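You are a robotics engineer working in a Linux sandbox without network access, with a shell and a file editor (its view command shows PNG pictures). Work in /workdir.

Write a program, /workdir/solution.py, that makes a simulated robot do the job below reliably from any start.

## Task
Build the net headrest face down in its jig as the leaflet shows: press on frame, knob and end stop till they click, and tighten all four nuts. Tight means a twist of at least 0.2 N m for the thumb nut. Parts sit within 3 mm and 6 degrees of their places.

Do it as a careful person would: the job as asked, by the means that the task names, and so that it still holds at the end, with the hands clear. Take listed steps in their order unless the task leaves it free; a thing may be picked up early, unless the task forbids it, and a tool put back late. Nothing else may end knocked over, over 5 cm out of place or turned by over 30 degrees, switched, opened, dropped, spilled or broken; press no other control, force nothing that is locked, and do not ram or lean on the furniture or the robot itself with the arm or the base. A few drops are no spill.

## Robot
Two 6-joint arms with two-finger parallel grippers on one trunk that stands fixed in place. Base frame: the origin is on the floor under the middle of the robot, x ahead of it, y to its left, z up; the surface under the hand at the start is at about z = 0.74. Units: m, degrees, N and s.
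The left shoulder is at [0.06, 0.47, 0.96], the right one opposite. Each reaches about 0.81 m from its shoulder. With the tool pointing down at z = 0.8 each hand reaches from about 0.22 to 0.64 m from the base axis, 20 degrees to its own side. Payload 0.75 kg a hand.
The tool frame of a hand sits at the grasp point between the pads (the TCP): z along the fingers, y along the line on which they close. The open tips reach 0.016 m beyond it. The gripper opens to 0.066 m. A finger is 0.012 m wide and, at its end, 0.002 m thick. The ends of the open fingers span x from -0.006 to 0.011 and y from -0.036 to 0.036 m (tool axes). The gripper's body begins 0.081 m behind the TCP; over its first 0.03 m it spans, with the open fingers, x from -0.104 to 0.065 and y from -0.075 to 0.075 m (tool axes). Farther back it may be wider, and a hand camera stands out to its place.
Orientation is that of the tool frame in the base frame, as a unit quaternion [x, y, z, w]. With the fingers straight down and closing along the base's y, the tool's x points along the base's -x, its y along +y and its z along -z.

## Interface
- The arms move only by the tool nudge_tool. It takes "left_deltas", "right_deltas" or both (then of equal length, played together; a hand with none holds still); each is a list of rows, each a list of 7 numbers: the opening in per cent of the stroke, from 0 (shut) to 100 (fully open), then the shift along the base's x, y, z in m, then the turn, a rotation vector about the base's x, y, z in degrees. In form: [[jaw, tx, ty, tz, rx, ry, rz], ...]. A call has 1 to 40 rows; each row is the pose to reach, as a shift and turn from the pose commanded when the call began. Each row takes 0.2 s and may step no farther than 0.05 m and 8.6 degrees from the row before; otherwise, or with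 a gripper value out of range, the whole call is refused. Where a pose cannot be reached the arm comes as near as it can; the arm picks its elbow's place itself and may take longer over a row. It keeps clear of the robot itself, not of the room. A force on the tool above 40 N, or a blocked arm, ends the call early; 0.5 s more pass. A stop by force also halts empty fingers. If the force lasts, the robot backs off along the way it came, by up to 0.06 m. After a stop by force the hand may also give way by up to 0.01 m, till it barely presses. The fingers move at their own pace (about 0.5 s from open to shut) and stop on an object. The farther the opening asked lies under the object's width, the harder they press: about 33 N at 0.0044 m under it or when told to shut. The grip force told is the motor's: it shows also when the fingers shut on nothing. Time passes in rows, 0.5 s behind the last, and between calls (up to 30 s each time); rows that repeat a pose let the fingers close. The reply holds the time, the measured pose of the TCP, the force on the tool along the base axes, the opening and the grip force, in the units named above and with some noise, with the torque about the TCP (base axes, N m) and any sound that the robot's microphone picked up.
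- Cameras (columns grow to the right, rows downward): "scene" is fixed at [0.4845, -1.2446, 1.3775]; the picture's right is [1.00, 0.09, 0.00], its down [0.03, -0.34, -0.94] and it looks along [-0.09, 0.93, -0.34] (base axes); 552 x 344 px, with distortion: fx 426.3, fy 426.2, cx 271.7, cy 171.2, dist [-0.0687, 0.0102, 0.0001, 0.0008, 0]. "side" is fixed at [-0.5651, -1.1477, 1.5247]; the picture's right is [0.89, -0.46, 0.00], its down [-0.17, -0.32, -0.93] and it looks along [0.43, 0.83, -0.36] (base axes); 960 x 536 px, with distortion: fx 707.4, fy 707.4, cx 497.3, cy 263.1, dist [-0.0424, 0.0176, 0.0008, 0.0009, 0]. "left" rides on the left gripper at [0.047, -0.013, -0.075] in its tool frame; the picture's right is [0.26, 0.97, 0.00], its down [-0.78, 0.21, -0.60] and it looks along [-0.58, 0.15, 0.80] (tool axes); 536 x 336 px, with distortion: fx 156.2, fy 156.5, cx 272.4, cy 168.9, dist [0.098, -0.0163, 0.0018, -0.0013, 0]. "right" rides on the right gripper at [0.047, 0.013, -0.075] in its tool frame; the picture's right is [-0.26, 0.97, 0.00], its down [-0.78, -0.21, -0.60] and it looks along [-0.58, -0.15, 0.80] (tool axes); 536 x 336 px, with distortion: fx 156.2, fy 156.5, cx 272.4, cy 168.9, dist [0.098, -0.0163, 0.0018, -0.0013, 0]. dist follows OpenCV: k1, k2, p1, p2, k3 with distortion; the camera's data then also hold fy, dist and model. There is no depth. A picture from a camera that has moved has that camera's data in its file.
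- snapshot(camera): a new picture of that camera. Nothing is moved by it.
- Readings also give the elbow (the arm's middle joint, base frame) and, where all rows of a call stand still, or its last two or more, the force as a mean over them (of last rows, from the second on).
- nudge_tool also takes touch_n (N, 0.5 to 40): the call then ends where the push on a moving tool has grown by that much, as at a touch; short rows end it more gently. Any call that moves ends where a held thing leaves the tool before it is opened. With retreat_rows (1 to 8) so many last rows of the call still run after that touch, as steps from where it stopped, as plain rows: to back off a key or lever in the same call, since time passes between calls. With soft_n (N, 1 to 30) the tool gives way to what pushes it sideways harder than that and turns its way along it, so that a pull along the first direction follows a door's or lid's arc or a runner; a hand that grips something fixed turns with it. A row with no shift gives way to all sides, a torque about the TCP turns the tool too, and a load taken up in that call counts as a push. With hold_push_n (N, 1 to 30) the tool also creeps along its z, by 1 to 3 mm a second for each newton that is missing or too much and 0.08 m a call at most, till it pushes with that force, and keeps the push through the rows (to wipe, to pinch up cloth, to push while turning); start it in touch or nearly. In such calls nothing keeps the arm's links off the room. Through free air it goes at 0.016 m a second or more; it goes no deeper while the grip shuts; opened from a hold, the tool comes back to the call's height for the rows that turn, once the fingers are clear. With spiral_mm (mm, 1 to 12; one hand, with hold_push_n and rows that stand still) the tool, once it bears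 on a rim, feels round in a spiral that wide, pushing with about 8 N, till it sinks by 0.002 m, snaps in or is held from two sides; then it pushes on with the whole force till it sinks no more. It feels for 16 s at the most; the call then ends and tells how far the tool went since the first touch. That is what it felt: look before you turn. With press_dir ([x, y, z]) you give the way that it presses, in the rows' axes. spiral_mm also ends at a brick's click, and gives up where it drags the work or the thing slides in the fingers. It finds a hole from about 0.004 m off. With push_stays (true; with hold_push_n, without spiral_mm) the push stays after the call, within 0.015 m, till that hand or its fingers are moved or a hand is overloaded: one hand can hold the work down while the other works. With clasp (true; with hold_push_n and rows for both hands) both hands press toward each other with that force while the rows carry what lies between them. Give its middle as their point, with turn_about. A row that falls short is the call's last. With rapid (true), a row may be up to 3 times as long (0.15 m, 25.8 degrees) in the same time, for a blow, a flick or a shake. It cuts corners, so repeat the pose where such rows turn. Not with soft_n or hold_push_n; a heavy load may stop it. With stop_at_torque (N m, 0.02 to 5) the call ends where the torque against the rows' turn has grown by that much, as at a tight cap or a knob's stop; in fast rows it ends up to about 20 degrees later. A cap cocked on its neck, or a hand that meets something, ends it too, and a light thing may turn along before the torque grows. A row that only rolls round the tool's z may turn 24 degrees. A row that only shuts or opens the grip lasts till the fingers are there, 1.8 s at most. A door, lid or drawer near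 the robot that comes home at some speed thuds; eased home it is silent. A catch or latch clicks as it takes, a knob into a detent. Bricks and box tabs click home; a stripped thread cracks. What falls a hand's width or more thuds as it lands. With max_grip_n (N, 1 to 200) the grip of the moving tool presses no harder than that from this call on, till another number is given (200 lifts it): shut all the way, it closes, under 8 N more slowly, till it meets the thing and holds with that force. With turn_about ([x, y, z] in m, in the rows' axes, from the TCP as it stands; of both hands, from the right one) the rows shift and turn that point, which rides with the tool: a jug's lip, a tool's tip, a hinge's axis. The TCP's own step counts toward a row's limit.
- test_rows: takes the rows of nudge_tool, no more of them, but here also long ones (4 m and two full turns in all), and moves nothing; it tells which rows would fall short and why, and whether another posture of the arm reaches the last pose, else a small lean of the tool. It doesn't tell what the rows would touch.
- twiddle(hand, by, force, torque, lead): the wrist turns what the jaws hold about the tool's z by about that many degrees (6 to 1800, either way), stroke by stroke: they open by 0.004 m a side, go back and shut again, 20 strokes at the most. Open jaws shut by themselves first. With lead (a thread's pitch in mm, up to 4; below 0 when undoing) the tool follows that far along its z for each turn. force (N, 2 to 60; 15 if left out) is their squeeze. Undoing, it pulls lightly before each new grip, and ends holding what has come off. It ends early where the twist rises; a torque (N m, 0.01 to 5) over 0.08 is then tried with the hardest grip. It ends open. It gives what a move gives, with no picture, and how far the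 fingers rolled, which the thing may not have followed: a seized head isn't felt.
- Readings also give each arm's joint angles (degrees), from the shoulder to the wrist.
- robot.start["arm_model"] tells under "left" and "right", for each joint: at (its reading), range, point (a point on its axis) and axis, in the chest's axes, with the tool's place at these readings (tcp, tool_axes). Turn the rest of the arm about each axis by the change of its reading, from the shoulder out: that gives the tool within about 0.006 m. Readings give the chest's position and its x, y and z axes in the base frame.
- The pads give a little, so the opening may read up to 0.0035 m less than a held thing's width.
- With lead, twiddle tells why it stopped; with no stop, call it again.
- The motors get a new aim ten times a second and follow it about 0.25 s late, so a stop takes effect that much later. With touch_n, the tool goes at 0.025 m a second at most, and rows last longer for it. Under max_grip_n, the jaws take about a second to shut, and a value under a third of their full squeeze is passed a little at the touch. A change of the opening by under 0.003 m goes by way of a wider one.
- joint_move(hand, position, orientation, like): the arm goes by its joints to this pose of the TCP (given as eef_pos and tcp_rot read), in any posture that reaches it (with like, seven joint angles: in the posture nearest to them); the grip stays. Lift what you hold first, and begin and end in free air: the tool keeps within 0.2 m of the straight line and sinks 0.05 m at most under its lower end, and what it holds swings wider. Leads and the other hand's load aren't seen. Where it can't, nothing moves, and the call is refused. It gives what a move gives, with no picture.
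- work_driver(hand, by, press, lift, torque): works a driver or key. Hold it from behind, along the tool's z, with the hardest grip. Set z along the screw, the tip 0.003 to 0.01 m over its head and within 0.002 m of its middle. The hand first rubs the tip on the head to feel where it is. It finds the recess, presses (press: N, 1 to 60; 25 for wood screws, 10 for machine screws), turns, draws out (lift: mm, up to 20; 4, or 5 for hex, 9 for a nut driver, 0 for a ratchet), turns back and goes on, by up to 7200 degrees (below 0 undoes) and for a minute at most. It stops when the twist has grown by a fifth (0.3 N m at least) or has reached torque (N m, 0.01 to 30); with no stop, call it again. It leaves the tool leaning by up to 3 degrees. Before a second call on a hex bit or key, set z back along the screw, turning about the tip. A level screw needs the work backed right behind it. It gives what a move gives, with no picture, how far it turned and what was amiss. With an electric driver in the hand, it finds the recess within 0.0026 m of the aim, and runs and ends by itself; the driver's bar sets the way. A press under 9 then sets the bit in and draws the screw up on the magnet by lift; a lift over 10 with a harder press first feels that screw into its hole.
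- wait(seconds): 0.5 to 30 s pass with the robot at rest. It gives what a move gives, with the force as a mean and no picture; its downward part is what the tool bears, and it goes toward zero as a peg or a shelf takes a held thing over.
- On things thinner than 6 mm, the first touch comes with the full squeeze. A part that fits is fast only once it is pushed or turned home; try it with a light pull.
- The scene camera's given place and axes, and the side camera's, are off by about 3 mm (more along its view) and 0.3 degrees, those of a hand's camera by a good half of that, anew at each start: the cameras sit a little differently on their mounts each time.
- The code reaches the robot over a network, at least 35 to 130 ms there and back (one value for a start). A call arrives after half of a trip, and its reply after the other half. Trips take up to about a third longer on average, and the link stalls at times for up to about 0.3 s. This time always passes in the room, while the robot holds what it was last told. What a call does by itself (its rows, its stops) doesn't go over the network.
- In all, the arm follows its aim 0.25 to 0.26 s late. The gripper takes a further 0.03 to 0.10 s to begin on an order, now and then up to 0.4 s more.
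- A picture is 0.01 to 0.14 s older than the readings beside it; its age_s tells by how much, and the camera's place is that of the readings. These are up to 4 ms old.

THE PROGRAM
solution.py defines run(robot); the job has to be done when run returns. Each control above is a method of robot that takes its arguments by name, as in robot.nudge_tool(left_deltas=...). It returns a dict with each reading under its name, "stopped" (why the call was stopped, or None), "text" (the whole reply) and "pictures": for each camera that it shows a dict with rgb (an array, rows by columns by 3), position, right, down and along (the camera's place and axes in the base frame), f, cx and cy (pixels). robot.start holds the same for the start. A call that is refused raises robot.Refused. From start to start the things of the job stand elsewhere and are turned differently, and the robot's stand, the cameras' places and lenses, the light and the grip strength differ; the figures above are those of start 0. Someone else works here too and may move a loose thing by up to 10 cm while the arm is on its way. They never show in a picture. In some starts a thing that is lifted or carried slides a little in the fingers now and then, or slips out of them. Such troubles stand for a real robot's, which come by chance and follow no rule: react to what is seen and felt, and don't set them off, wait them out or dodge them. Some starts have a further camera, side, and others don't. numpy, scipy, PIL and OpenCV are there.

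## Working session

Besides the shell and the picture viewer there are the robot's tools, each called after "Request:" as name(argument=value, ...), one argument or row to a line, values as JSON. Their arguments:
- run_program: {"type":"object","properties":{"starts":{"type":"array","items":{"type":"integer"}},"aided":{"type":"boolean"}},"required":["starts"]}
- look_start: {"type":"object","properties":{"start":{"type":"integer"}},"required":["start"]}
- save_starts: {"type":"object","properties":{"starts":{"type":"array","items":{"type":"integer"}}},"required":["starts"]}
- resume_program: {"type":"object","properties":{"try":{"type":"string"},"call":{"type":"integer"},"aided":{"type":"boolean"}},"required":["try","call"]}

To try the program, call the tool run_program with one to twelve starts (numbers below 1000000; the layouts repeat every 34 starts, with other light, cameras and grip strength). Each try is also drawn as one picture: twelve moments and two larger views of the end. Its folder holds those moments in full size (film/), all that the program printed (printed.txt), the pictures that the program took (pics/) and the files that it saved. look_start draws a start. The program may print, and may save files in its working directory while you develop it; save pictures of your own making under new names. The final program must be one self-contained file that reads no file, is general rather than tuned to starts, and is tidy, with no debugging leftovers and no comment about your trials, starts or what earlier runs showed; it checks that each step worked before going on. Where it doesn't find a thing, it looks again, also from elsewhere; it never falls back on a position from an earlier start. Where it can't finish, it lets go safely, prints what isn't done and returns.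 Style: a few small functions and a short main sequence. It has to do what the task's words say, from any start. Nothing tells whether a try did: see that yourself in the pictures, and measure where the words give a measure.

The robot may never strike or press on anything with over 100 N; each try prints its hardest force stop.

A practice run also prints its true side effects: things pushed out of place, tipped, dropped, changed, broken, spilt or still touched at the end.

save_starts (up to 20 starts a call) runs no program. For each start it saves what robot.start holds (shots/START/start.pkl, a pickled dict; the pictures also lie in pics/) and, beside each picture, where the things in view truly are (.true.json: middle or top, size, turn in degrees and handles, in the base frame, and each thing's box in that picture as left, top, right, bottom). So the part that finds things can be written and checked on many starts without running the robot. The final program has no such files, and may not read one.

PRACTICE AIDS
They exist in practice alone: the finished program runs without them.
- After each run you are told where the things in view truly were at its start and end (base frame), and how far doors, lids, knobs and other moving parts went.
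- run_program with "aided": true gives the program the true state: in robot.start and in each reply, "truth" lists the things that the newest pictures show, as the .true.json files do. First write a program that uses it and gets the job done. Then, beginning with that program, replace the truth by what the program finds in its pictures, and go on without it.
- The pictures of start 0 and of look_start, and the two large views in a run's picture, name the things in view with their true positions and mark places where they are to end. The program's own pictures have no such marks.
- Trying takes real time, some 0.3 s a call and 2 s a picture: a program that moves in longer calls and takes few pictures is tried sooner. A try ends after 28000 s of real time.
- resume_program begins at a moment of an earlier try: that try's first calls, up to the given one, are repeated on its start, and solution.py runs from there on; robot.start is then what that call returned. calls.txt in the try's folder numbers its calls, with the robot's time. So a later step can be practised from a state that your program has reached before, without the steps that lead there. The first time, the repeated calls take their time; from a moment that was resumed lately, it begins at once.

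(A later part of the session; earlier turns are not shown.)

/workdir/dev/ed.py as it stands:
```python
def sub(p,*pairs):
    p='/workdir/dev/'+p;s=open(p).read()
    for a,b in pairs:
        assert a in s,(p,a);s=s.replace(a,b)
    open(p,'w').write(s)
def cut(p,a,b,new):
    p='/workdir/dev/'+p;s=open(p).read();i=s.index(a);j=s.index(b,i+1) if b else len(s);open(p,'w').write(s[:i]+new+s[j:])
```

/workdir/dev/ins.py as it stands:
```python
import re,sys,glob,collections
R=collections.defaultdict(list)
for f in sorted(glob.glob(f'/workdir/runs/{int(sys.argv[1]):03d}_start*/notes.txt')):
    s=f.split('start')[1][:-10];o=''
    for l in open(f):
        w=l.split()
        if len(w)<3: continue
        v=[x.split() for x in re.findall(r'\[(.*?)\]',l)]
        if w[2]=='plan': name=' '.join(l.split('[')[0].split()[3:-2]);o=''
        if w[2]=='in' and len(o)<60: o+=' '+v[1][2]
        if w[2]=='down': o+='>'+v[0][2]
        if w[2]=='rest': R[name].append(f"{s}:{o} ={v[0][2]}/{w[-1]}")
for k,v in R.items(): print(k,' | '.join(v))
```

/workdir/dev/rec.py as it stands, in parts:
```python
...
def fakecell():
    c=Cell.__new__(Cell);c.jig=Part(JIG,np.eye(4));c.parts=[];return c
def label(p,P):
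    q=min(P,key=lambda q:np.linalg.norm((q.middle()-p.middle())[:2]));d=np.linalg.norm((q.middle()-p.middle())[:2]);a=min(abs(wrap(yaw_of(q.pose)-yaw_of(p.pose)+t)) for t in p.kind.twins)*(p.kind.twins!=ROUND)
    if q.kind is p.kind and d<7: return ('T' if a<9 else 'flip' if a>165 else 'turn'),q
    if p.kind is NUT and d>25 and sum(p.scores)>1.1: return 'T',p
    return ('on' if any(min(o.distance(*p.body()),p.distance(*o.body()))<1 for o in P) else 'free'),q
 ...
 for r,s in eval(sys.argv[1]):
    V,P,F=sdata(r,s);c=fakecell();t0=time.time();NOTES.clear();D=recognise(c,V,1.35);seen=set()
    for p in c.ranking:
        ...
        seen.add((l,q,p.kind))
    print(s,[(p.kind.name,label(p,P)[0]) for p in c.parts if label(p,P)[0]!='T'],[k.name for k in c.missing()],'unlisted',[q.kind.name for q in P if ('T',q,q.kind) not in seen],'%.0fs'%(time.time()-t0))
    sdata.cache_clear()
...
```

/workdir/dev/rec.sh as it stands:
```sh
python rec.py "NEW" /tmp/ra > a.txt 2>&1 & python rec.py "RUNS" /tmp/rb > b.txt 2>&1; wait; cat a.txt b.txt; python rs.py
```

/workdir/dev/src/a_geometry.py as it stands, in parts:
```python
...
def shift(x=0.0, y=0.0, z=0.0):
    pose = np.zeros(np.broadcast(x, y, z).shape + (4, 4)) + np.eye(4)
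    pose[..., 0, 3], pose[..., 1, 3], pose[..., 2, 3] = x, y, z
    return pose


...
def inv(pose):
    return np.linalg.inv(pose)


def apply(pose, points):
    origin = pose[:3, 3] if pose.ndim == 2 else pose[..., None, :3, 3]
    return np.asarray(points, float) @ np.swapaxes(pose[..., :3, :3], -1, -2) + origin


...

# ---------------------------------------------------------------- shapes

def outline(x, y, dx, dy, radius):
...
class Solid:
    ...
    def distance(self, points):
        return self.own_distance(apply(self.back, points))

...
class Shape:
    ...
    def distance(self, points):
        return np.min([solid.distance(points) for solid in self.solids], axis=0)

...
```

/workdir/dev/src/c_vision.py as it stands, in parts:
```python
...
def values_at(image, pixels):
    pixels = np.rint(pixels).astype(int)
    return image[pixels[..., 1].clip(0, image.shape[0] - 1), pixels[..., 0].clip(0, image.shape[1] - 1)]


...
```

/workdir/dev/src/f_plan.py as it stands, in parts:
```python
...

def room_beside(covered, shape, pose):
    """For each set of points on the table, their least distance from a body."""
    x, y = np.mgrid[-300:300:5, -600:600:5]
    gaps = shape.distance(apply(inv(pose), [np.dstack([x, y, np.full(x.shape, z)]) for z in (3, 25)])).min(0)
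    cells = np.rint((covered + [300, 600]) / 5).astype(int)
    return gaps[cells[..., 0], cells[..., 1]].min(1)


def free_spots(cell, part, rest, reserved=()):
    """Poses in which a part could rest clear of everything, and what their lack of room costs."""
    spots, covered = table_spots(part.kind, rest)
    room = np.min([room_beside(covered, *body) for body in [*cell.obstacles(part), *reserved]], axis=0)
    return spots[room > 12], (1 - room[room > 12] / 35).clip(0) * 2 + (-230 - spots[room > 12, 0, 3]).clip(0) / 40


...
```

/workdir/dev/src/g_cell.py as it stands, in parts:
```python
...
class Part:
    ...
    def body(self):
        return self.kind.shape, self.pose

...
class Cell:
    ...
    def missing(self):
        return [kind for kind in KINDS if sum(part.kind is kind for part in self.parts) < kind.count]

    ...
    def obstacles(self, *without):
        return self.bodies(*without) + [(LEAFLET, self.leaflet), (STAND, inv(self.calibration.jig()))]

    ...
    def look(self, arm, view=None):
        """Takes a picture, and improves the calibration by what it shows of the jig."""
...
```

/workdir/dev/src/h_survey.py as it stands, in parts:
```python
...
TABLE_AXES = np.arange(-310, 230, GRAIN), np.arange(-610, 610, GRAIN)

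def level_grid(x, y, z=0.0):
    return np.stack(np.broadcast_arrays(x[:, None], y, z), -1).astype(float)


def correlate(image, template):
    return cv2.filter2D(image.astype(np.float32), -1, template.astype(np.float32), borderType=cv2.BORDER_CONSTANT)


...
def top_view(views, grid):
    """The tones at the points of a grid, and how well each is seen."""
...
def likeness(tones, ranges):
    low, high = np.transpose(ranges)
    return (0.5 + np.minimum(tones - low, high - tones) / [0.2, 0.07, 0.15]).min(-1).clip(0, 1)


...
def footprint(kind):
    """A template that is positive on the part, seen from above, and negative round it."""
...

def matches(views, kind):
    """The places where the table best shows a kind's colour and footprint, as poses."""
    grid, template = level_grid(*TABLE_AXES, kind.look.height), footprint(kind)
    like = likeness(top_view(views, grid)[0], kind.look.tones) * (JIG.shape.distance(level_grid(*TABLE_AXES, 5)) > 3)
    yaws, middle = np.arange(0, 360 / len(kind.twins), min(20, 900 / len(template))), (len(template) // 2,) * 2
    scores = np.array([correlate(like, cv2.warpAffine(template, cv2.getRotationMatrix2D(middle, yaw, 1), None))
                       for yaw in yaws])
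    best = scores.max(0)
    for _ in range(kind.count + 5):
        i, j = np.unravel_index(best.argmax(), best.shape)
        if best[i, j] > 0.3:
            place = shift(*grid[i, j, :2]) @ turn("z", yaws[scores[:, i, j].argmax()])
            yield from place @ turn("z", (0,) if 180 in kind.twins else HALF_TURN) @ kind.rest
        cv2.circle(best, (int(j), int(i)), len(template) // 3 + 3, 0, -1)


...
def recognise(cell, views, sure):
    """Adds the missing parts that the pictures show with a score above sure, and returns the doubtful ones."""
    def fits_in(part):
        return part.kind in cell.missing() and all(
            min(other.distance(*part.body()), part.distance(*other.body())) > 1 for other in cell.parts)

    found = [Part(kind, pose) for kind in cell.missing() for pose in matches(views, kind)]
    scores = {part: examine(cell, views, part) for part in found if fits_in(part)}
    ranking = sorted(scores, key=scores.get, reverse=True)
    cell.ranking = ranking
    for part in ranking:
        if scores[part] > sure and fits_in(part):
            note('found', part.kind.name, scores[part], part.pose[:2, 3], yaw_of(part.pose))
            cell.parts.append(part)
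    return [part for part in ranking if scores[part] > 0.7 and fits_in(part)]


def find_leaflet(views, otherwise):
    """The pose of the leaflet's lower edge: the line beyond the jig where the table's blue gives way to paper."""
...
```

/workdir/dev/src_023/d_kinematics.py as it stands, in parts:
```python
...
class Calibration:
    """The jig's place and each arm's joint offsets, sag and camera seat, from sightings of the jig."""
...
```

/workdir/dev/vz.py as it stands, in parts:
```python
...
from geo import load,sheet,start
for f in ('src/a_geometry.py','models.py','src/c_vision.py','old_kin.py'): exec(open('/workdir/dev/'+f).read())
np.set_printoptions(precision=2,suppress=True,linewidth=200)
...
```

View /workdir/dev/m.png

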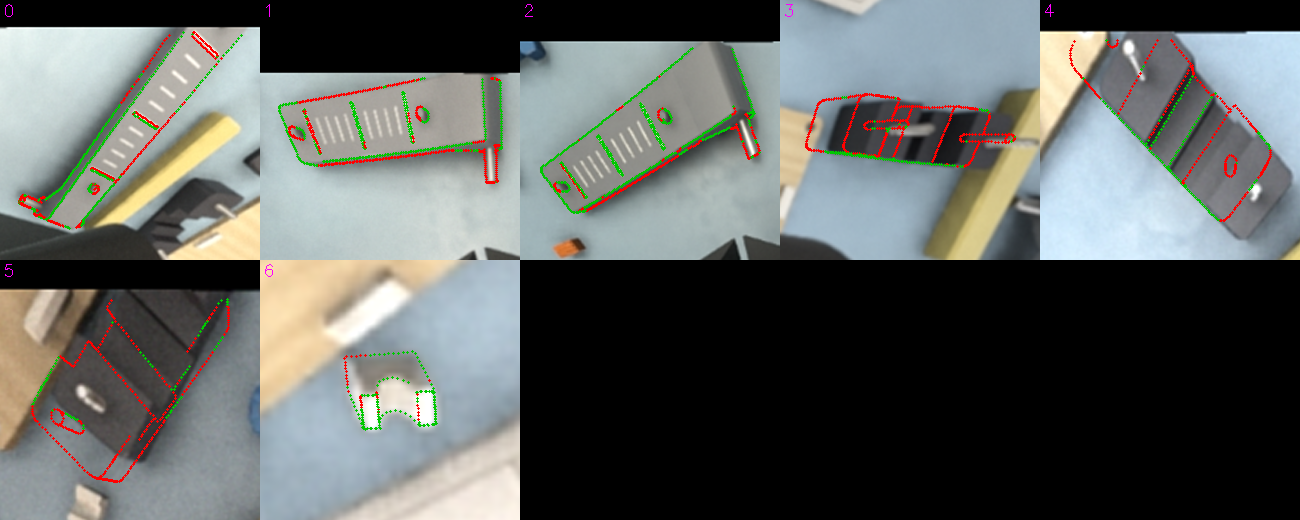

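```bash
cd /workdir/dev; python ins.py 23; grep -h -B3 -A4 "left the tool" ../runs/023_start*/notes.txt | grep -vE " ends |REPLY" | cut -c1-150 | head -50
```

```text
net panel 35: 5.2>2.5 4.3>0.3 =-1.0/0.85 | 36: 1.0>-1.4 =-1.2/0.60 | 42: 3.2>2.6 5.4>3.0 6.0>4.0 5.5>3.9 3.4>3.3 14.7 1.8>-1.0 =-0.5/0.84 | 52: 0.3>-2.2 =-2.4/0.88 | 58: 3.5>2.5 1.9>0.0 =-2.1/0.89 | 60: 1.3>-0.1 =-1.6/0.88 | 63: 1.8>-1.6 =-1.1/0.77
cushion 35: 6.0>5.6 =2.0/0.90 | 42: 9.4>6.5 =1.7/0.89 | 58: 12.1 6.0>5.0 =1.8/0.92 | 60: 8.9>9.2 9.4>9.7 8.4>6.7 =1.8/0.94 | 63: 6.2>4.0 =2.4/0.93
frame 35: 3.6>0.6 =0.0/0.60 | 42: 1.5>1.6 =1.6/0.62 | 58: 4.6>0.2 =-0.4/0.59 | 60: 2.8>1.1 =1.3/0.58 | 63: 3.1>0.9 =1.2/0.59
tilt pawl 35: -0.0>0.6 =0.1/0.88 | 42: -2.8>0.6 =-0.3/0.86 | 58: 3.6 -1.4>3.0 =-0.8/0.85 | 60: 4.0 4.5 4.7 5.4 1.2>2.9 =0.5/0.84 | 63: -1.7>1.8 =0.2/0.93
liner 42: -1.1>3.0 =0.2/0.97 | 42: 0.3>3.1 =0.6/0.97 | 58: 1.6>1.3 =-0.1/0.97 | 58: 6.2 0.2>3.1 =0.8/0.87 | 60: 0.8>1.5 =0.0/0.92 | 60: 5.7 2.2>2.5 =0.7/0.91 | 63: 6.2 -0.2>2.1 =-0.2/0.97 | 63: 6.1 5.9 -0.8>2.1 =0.1/0.96
saddle 42: 0.3>0.5 =-0.4/0.80 | 58: 1.6>0.7 =0.4/0.83 | 60: 0.7>0.6 =0.8/0.75 | 63: 0.3>0.5 =-0.2/0.83
lift pawl 42: 1.3>1.1 =-0.8/0.75 | 58: 5.7>6.1 5.6>0.9 =0.3/0.63 | 60: 6.8>4.8 4.0>0.3 =1.5/0.65 | 63: 5.8>4.9 5.2>0.3 =0.0/0.58
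post 42: 7.3>0.9 =0.7/0.69 | 58: 9.1>1.1 =0.2/0.72 | 60: 9.1>1.0 =0.2/0.69 | 63: 6.4>0.9 =-0.3/0.67
clamp 58: 19.5>-1.1 =-5.6/0.60 | 58: 18.7>1.0 =-4.0/0.67 | 60: 16.9>-2.2 =-4.3/0.63 | 60: 17.2>-1.8 =-3.8/0.78 | 63: 26.2 25.1 17.7>-3.1 =-6.8/0.85 | 63: 21.4>-1.6 =-4.0/0.52
cover 60: 16.2>0.1 =0.1/0.86 | 63: 15.0>-0.4 =-0.1/0.86
thumb nut 60: 11.8 6.0>5.9 =0.1/0.65 | 60: 6.8>5.8 =1.1/0.68 | 60: 5.6>5.7 =-0.8/0.67 | 60: 5.6>5.8 =-2.0/0.69 | 63: 6.8>5.8 =-0.5/0.72 | 63: 6.2>6.0 =0.2/0.80 | 63: 8.2>5.5 =1.0/0.54 | 63: 5.1>5.1 =0.5/0.57
125 306s at grip [0.2 0.1 1.3 0.2 -0.1 0.1]
126 307s width 27.30 29.19 [1.3 0.6 1.9 0.3 -0.5 0.2]
128 309s held [-1.8 -0.9 -0.2 0.2 0.2 -0.4] 0.66 [-1.7 -0.6 -1.0 0.8 0.5 -0.8] 0.68
130 312s TROUBLE the right arm was held up (stopped in row 8 (right hand): the held thing left the tool; the commanded pose is now the measured one)
130 312s truth [-39.0 -299.0 41.0] 88.00 1 [29.0 52.0]
131 312s truth [-66.0 -305.0 11.0] 81.00 0 [0.0 22.0]
137 324s found cushion 1.59 [-67.3 -304.8] 80.78
178 412s leaflet 1.00 [140.0 0.0 0.0 0.0 0.0 0.0]
--
374 778s at grip [0.8 0.7 0.4 -0.1 0.1 0.0]
375 779s width 25.40 26.00 [0.4 1.7 0.1 0.1 0.2 -0.0]
377 781s held [-1.0 -0.3 0.0 0.0 2.0 0.4] 0.78 [-1.1 -0.3 0.3 0.1 2.0 0.7] 0.78
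379 784s TROUBLE the right arm was held up (stopped in row 7 (right hand): the held thing left the tool; the commanded pose is now the measured one)
379 784s truth [-218.0 -90.0 38.0] 152.00 0 [31.0 44.0]
379 784s truth [-190.0 123.0 6.0] 71.00 0 [0.0 13.0]
380 784s truth [-225.0 -83.0 7.0] 190.00 0 [0.0 13.0]
380 784s truth [-190.0 123.0 6.0] 71.00 0 [0.0 13.0]
--
283 561s seen [0.1 0.4 0.1 0.2 -0.1 0.1] 0.52
284 563s at grip [-1.3 1.1 -0.4 0.2 0.3 0.1]
285 564s width 24.80 26.00 [-1.7 1.1 -0.4 0.2 0.5 0.1]
287 567s TROUBLE the right arm was held up (stopped in row 7 (right hand): the held thing left the tool; the commanded pose is now the measured one)
287 567s truth [-88.0 -511.0 6.0] 168.00 0 [0.0 12.0]
288 567s truth [-88.0 -511.0 6.0] 168.00 0 [0.0 12.0]
294 575s found lift pawl 1.53 [-87.8 -510.6] 168.19
294 575s plan lift pawl right 1.04 [35.7 0.0 19.4] [-0.0 0.0 -164.0] [-149.8 0.0 64.3]
--
417 804s at grip [0.6 -0.2 1.1 0.0 -0.0 -0.0]
418 805s width 43.30 44.00 [1.1 0.2 1.4 0.0 -0.0 -0.1]
420 807s held [0.9 -0.0 -0.5 -0.1 -0.2 0.1] 0.96 [0.9 -0.0 -0.7 -0.2 -0.0 0.1] 0.97
423 818s TROUBLE the right arm was held up (stopped in row 4 (right hand): the held thing left the tool; the commanded pose is now the measured one)
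423 818s truth [-141.0 -209.0 38.0] -74.00 0 [32.0 44.0]
424 818s truth [-104.0 7.0 103.0] 1.00 165 [92.0 115.0]
462 896s leaflet 0.97 [182.0 -30.0 0.0 0.0 0.0 0.0]
462 896s found end stop 1.68 [-227.2 -404.7] 0.01
```

```bash
cd /workdir/dev; grep -hE " push | down " ../runs/023_start60/notes.txt | cut -c1-130; python - <<'E'
import cv2
im=cv2.imread('leaflet.png');print(im.shape);cv2.imwrite('m.png',cv2.resize(im,(1300,int(1300*im.shape[0]/im.shape[1])),interpolation=3))
E
```

```text
101 253s down [0.3 0.6 -0.1 0.3 -0.5 0.0] 0.00 0
125 300s down [1.5 1.5 9.2 0.4 -0.3 0.2] 6 0
130 306s down [1.0 2.3 9.7 0.4 -0.2 0.6] 6 0
135 312s down [0.9 0.6 6.7 0.0 0.1 0.2] 6 0
174 387s down [1.3 -1.6 1.1 -0.2 -0.2 -0.0] 0.00 0
209 440s down [-2.1 -1.3 2.9 0.0 0.1 1.0] 1.80 1
232 481s down [0.1 -0.7 1.5 -1.1 -0.3 -0.0] 1.80 0
258 524s down [0.4 0.3 2.5 1.3 0.0 -0.2] 1.80 0
282 570s down [1.0 0.2 0.6 -0.1 -0.2 -0.1] 0.00 0
305 613s down [1.1 0.0 4.8 2.2 -1.0 -0.1] 0.00 0
310 620s down [-0.7 -0.1 0.3 -3.8 -0.1 -0.2] 0.00 0
350 703s down [0.3 0.2 1.0 0.1 0.1 0.2] 0.00 0
373 744s down [0.7 -0.3 -2.2 -1.4 0.3 -0.1] 0.00 0
395 778s down [-0.1 0.1 -1.8 0.3 0.6 0.1] 0.00 0
420 826s down [0.4 1.0 0.1 -0.1 0.1 0.0] 0.00 0
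445 864s down [-0.3 0.2 5.9 -0.1 -0.5 -0.1] 5 0
468 902s down [0.5 -0.1 5.8 -0.1 1.6 0.1] 5 0
491 939s down [0.2 -0.0 5.7 -0.3 -0.2 0.1] 5 0
514 976s down [-0.5 -0.8 5.8 0.2 0.6 -0.0] 5 0
786 1848s down [0.3 -0.6 -1.7 -0.4 -0.2 -0.1] 0.00 1
788 1850s push -2 [0.4 -0.8 -1.4 -0.1 0.1 0.1] [-3.2, 7.7, 0.7] 1
790 1852s push -5 [0.3 -1.0 -1.7 -0.2 0.1 0.1] [1.1, -4.1, 10.9] 1
792 1854s push -9 [0.3 -1.6 -2.2 -0.3 -0.1 0.2] [0.7, -1.3, 13.7] 1
794 1856s push -14 [0.2 -1.9 -2.6 -0.6 -0.2 0.2] [-0.4, -0.2, 19.3] 1
796 1859s push -20 [-0.4 -2.1 -4.3 -0.9 -0.4 0.1] [-2.1, 2.3, 22.9] 1
819 1892s down [0.7 -0.7 0.4 -0.3 1.1 0.1] 0.00 0
821 1894s push -2 [0.3 -0.8 -0.4 0.1 0.3 -0.1] [10.8, -12.9, -0.5] 1
823 1896s push -5 [0.5 -0.8 -0.6 -0.0 0.1 -0.1] [6.5, -7.5, 8.5] 1
825 1898s push -9 [0.7 -0.7 -0.8 -0.2 -0.1 -0.2] [3.0, -2.8, 15.6] 1
827 1900s push -14 [0.8 -0.6 -0.9 -0.5 -0.3 -0.1] [1.9, -2.1, 18.7] 1
829 1903s push -20 [1.1 -0.9 -1.2 -0.8 -0.6 -0.1] [-1.7, 3.7, 23.3] 1
(1800, 2600, 3)
```

View /workdir/dev/m.png

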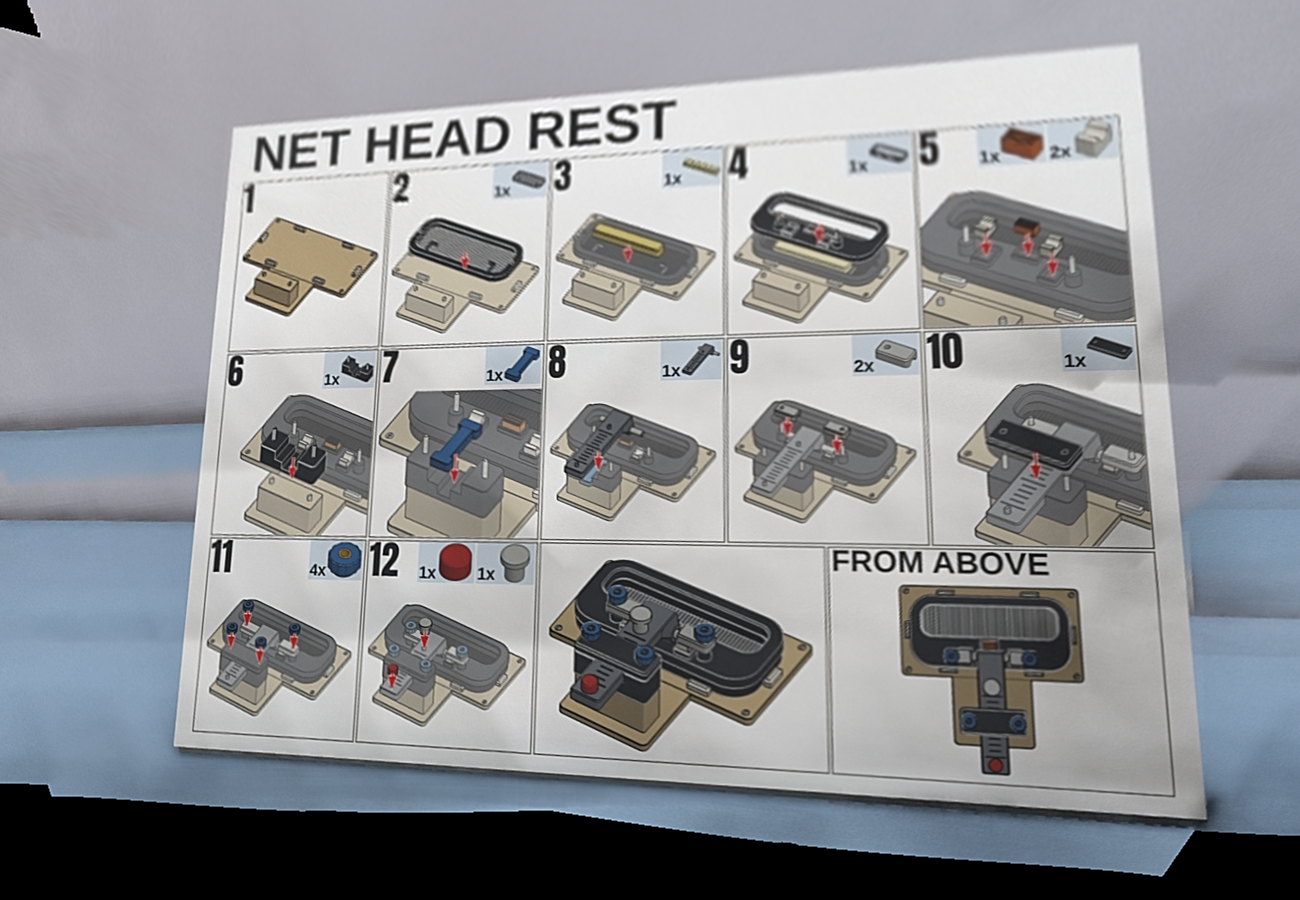

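```bash
cd /workdir/dev; grep -h "heard" ../runs/023_start{60,63,58,42}/notes.txt | cut -c1-110; cat > q.py <<'E'
from ed import *
cut('src/f_plan.py','def room_beside','def free_spots','''def table_gaps(x, y, shape, pose):
    """How far the points of a grid on the table are from a body."""
    return shape.distance(apply(inv(pose), [level_grid(x, y, z) for z in (3, 25)])).min(0)


def room_beside(covered, shape, pose):
    """For each set of points on the table, their least distance from a body."""
    gaps = table_gaps(np.arange(-300, 300, 5), np.arange(-600, 600, 5), shape, pose)
    return values_at(gaps.T, (covered + [300, 600]) / 5).min(1)


''')
cut('src/h_survey.py','def level_grid','def correlate','')
sub('src/a_geometry.py',('''# ---------------------------------------------------------------- shapes
''','''def level_grid(x, y, z=0.0):
    return np.stack(np.broadcast_arrays(x[:, None], y, z), -1).astype(float)


# ---------------------------------------------------------------- shapes
'''))
cut('src/h_survey.py','def matches','    yaws, middle','''def matches(views, kind, vacant):
    """The poses in which the vacant part of the table best shows a kind's colour and footprint."""
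    grid, template = level_grid(*TABLE_AXES, kind.look.height), footprint(kind)
    like = likeness(top_view(views, grid)[0], kind.look.tones) * vacant
''')
sub('src/h_survey.py',('''    found = [Part(kind, pose) for kind in cell.missing() for pose in matches(views, kind)]
''','''    vacant = np.min([table_gaps(*TABLE_AXES, *body) for body in cell.obstacles()], axis=0) > 3
    found = [Part(kind, pose) for kind in cell.missing() for pose in matches(views, kind, vacant)]
'''),("range(kind.count + 5)","range(kind.count + 3)"))
sub('rec.py',("c.parts=[];","c.parts=[];c.calibration=Calibration();c.leaflet=shift(160);"),("D=recognise(c,V,1.35);seen=set()","c.leaflet=find_leaflet(V,shift(150));D=recognise(c,V,1.35);r1=c.ranking;D=recognise(c,V,1.35);c.ranking=sorted(r1+c.ranking,key=lambda p:-sum(p.scores));seen=set()"),("'unlisted'","[(p.kind.name[-4:],label(p,P)[0],round(float(sum(p.scores)),2)) for p in D],'unlisted'"))
E
python q.py; time bash rec.sh
```

```text
195 422s REPLY nudge_tool None | heard: snap
785 1848s REPLY nudge_tool None | heard: snap
821 1894s REPLY nudge_tool None | heard: snap
218 491s REPLY nudge_tool None | heard: snap
938 2099s REPLY nudge_tool None | heard: snap
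972 2145s REPLY nudge_tool None | heard: snap
161 350s REPLY nudge_tool None | heard: snap
61 [] ['post', 'knob'] [('post', 'T', 1.32), ('knob', 'T', 1.31), ('post', 'flip', 1.02), ('post', 'free', 0.8)] unlisted [] 33s
36 [] ['thumb nut'] [(' nut', 'T', 1.34), (' nut', 'T', 1.33)] unlisted [] 28s
35 [('post', 'on')] ['thumb nut'] [(' nut', 'T', 1.33)] unlisted ['post'] 27s
42 [] ['thumb nut'] [(' nut', 'T', 1.27)] unlisted [] 28s
52 [] ['saddle'] [('ddle', 'on', 1.07)] unlisted ['saddle'] 30s
63 [('post', 'on')] ['clamp'] [('lamp', 'T', 1.04)] unlisted ['post'] 32s
58 [] ['knob'] [('knob', 'T', 1.31)] unlisted [] 27s
60 [] [] [] unlisted [] 25s
1 [] [] [] unlisted [] 27s
4 [] [] [] unlisted [] 24s
15 [] [] [] unlisted [] 27s
18 [] [] [] unlisted [] 22s
24 [] ['clamp'] [('lamp', 'T', 1.34), ('lamp', 'flip', 0.77)] unlisted [] 28s
26 [] ['thumb nut'] [(' nut', 'T', 1.31)] unlisted [] 26s
28 [] ['liner'] [('iner', 'turn', 1.03), ('iner', 'free', 0.76)] unlisted ['liner'] 28s
31 [] ['knob'] [('knob', 'T', 1.24), ('knob', 'free', 0.75)] unlisted [] 24s
36 [] ['saddle', 'thumb nut'] [(' nut', 'T', 1.28), ('ddle', 'on', 0.76)] unlisted ['saddle'] 25s
clamp     T 1.04(0.56,0.49 s63) 1.34 med 1.61(0.69,0.92  flip 1.17 on 0.99post free 0.70
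cover     T 1.68(0.72,0.96 s15) 1.68 med 1.82(0.92,0.90  on 1.18sadd
cushion   T 1.40(0.47,0.93 s1) 1.50 med 1.64(0.72,0.93  on 1.09cush
end stop  T 1.63(0.77,0.86 s35) 1.71 med 1.77(0.86,0.91  free 0.80
frame     T 1.51(0.61,0.90 s18) 1.51 med 1.61(0.70,0.91  flip 0.98 on 1.19net 
knob      T 1.24(0.53,0.71 s31) 1.31 med 1.46(0.57,0.89  on 1.23clam free 0.82
lift pawl T 1.60(0.63,0.97 s61) 1.60 med 1.73(0.76,0.98  on 0.78thum free 0.37
liner     T 1.54(0.60,0.94 s26) 1.56 med 1.73(0.77,0.97  turn 1.03 on 1.33knob free 0.76
net panel T 1.47(0.76,0.70 s1) 1.64 med 1.70(0.76,0.94  flip 1.40 on 1.23fram
post      T 1.32(0.47,0.85 s61) 1.40 med 1.45(0.61,0.84  flip 1.11 on 1.42post free 0.80
saddle    T 1.37(0.70,0.67 s42) 1.41 med 1.48(0.69,0.79  on 1.15cove free 0.47
thumb nut T 1.11(0.34,0.77 s58) 1.11 med 1.44(0.66,0.78  on 1.12lift free 0.29
tilt pawl T 1.54(0.77,0.77 s61) 1.62 med 1.68(0.88,0.80 
real	3m55.009s
user	7m11.832s
sys	0m4.036s
```

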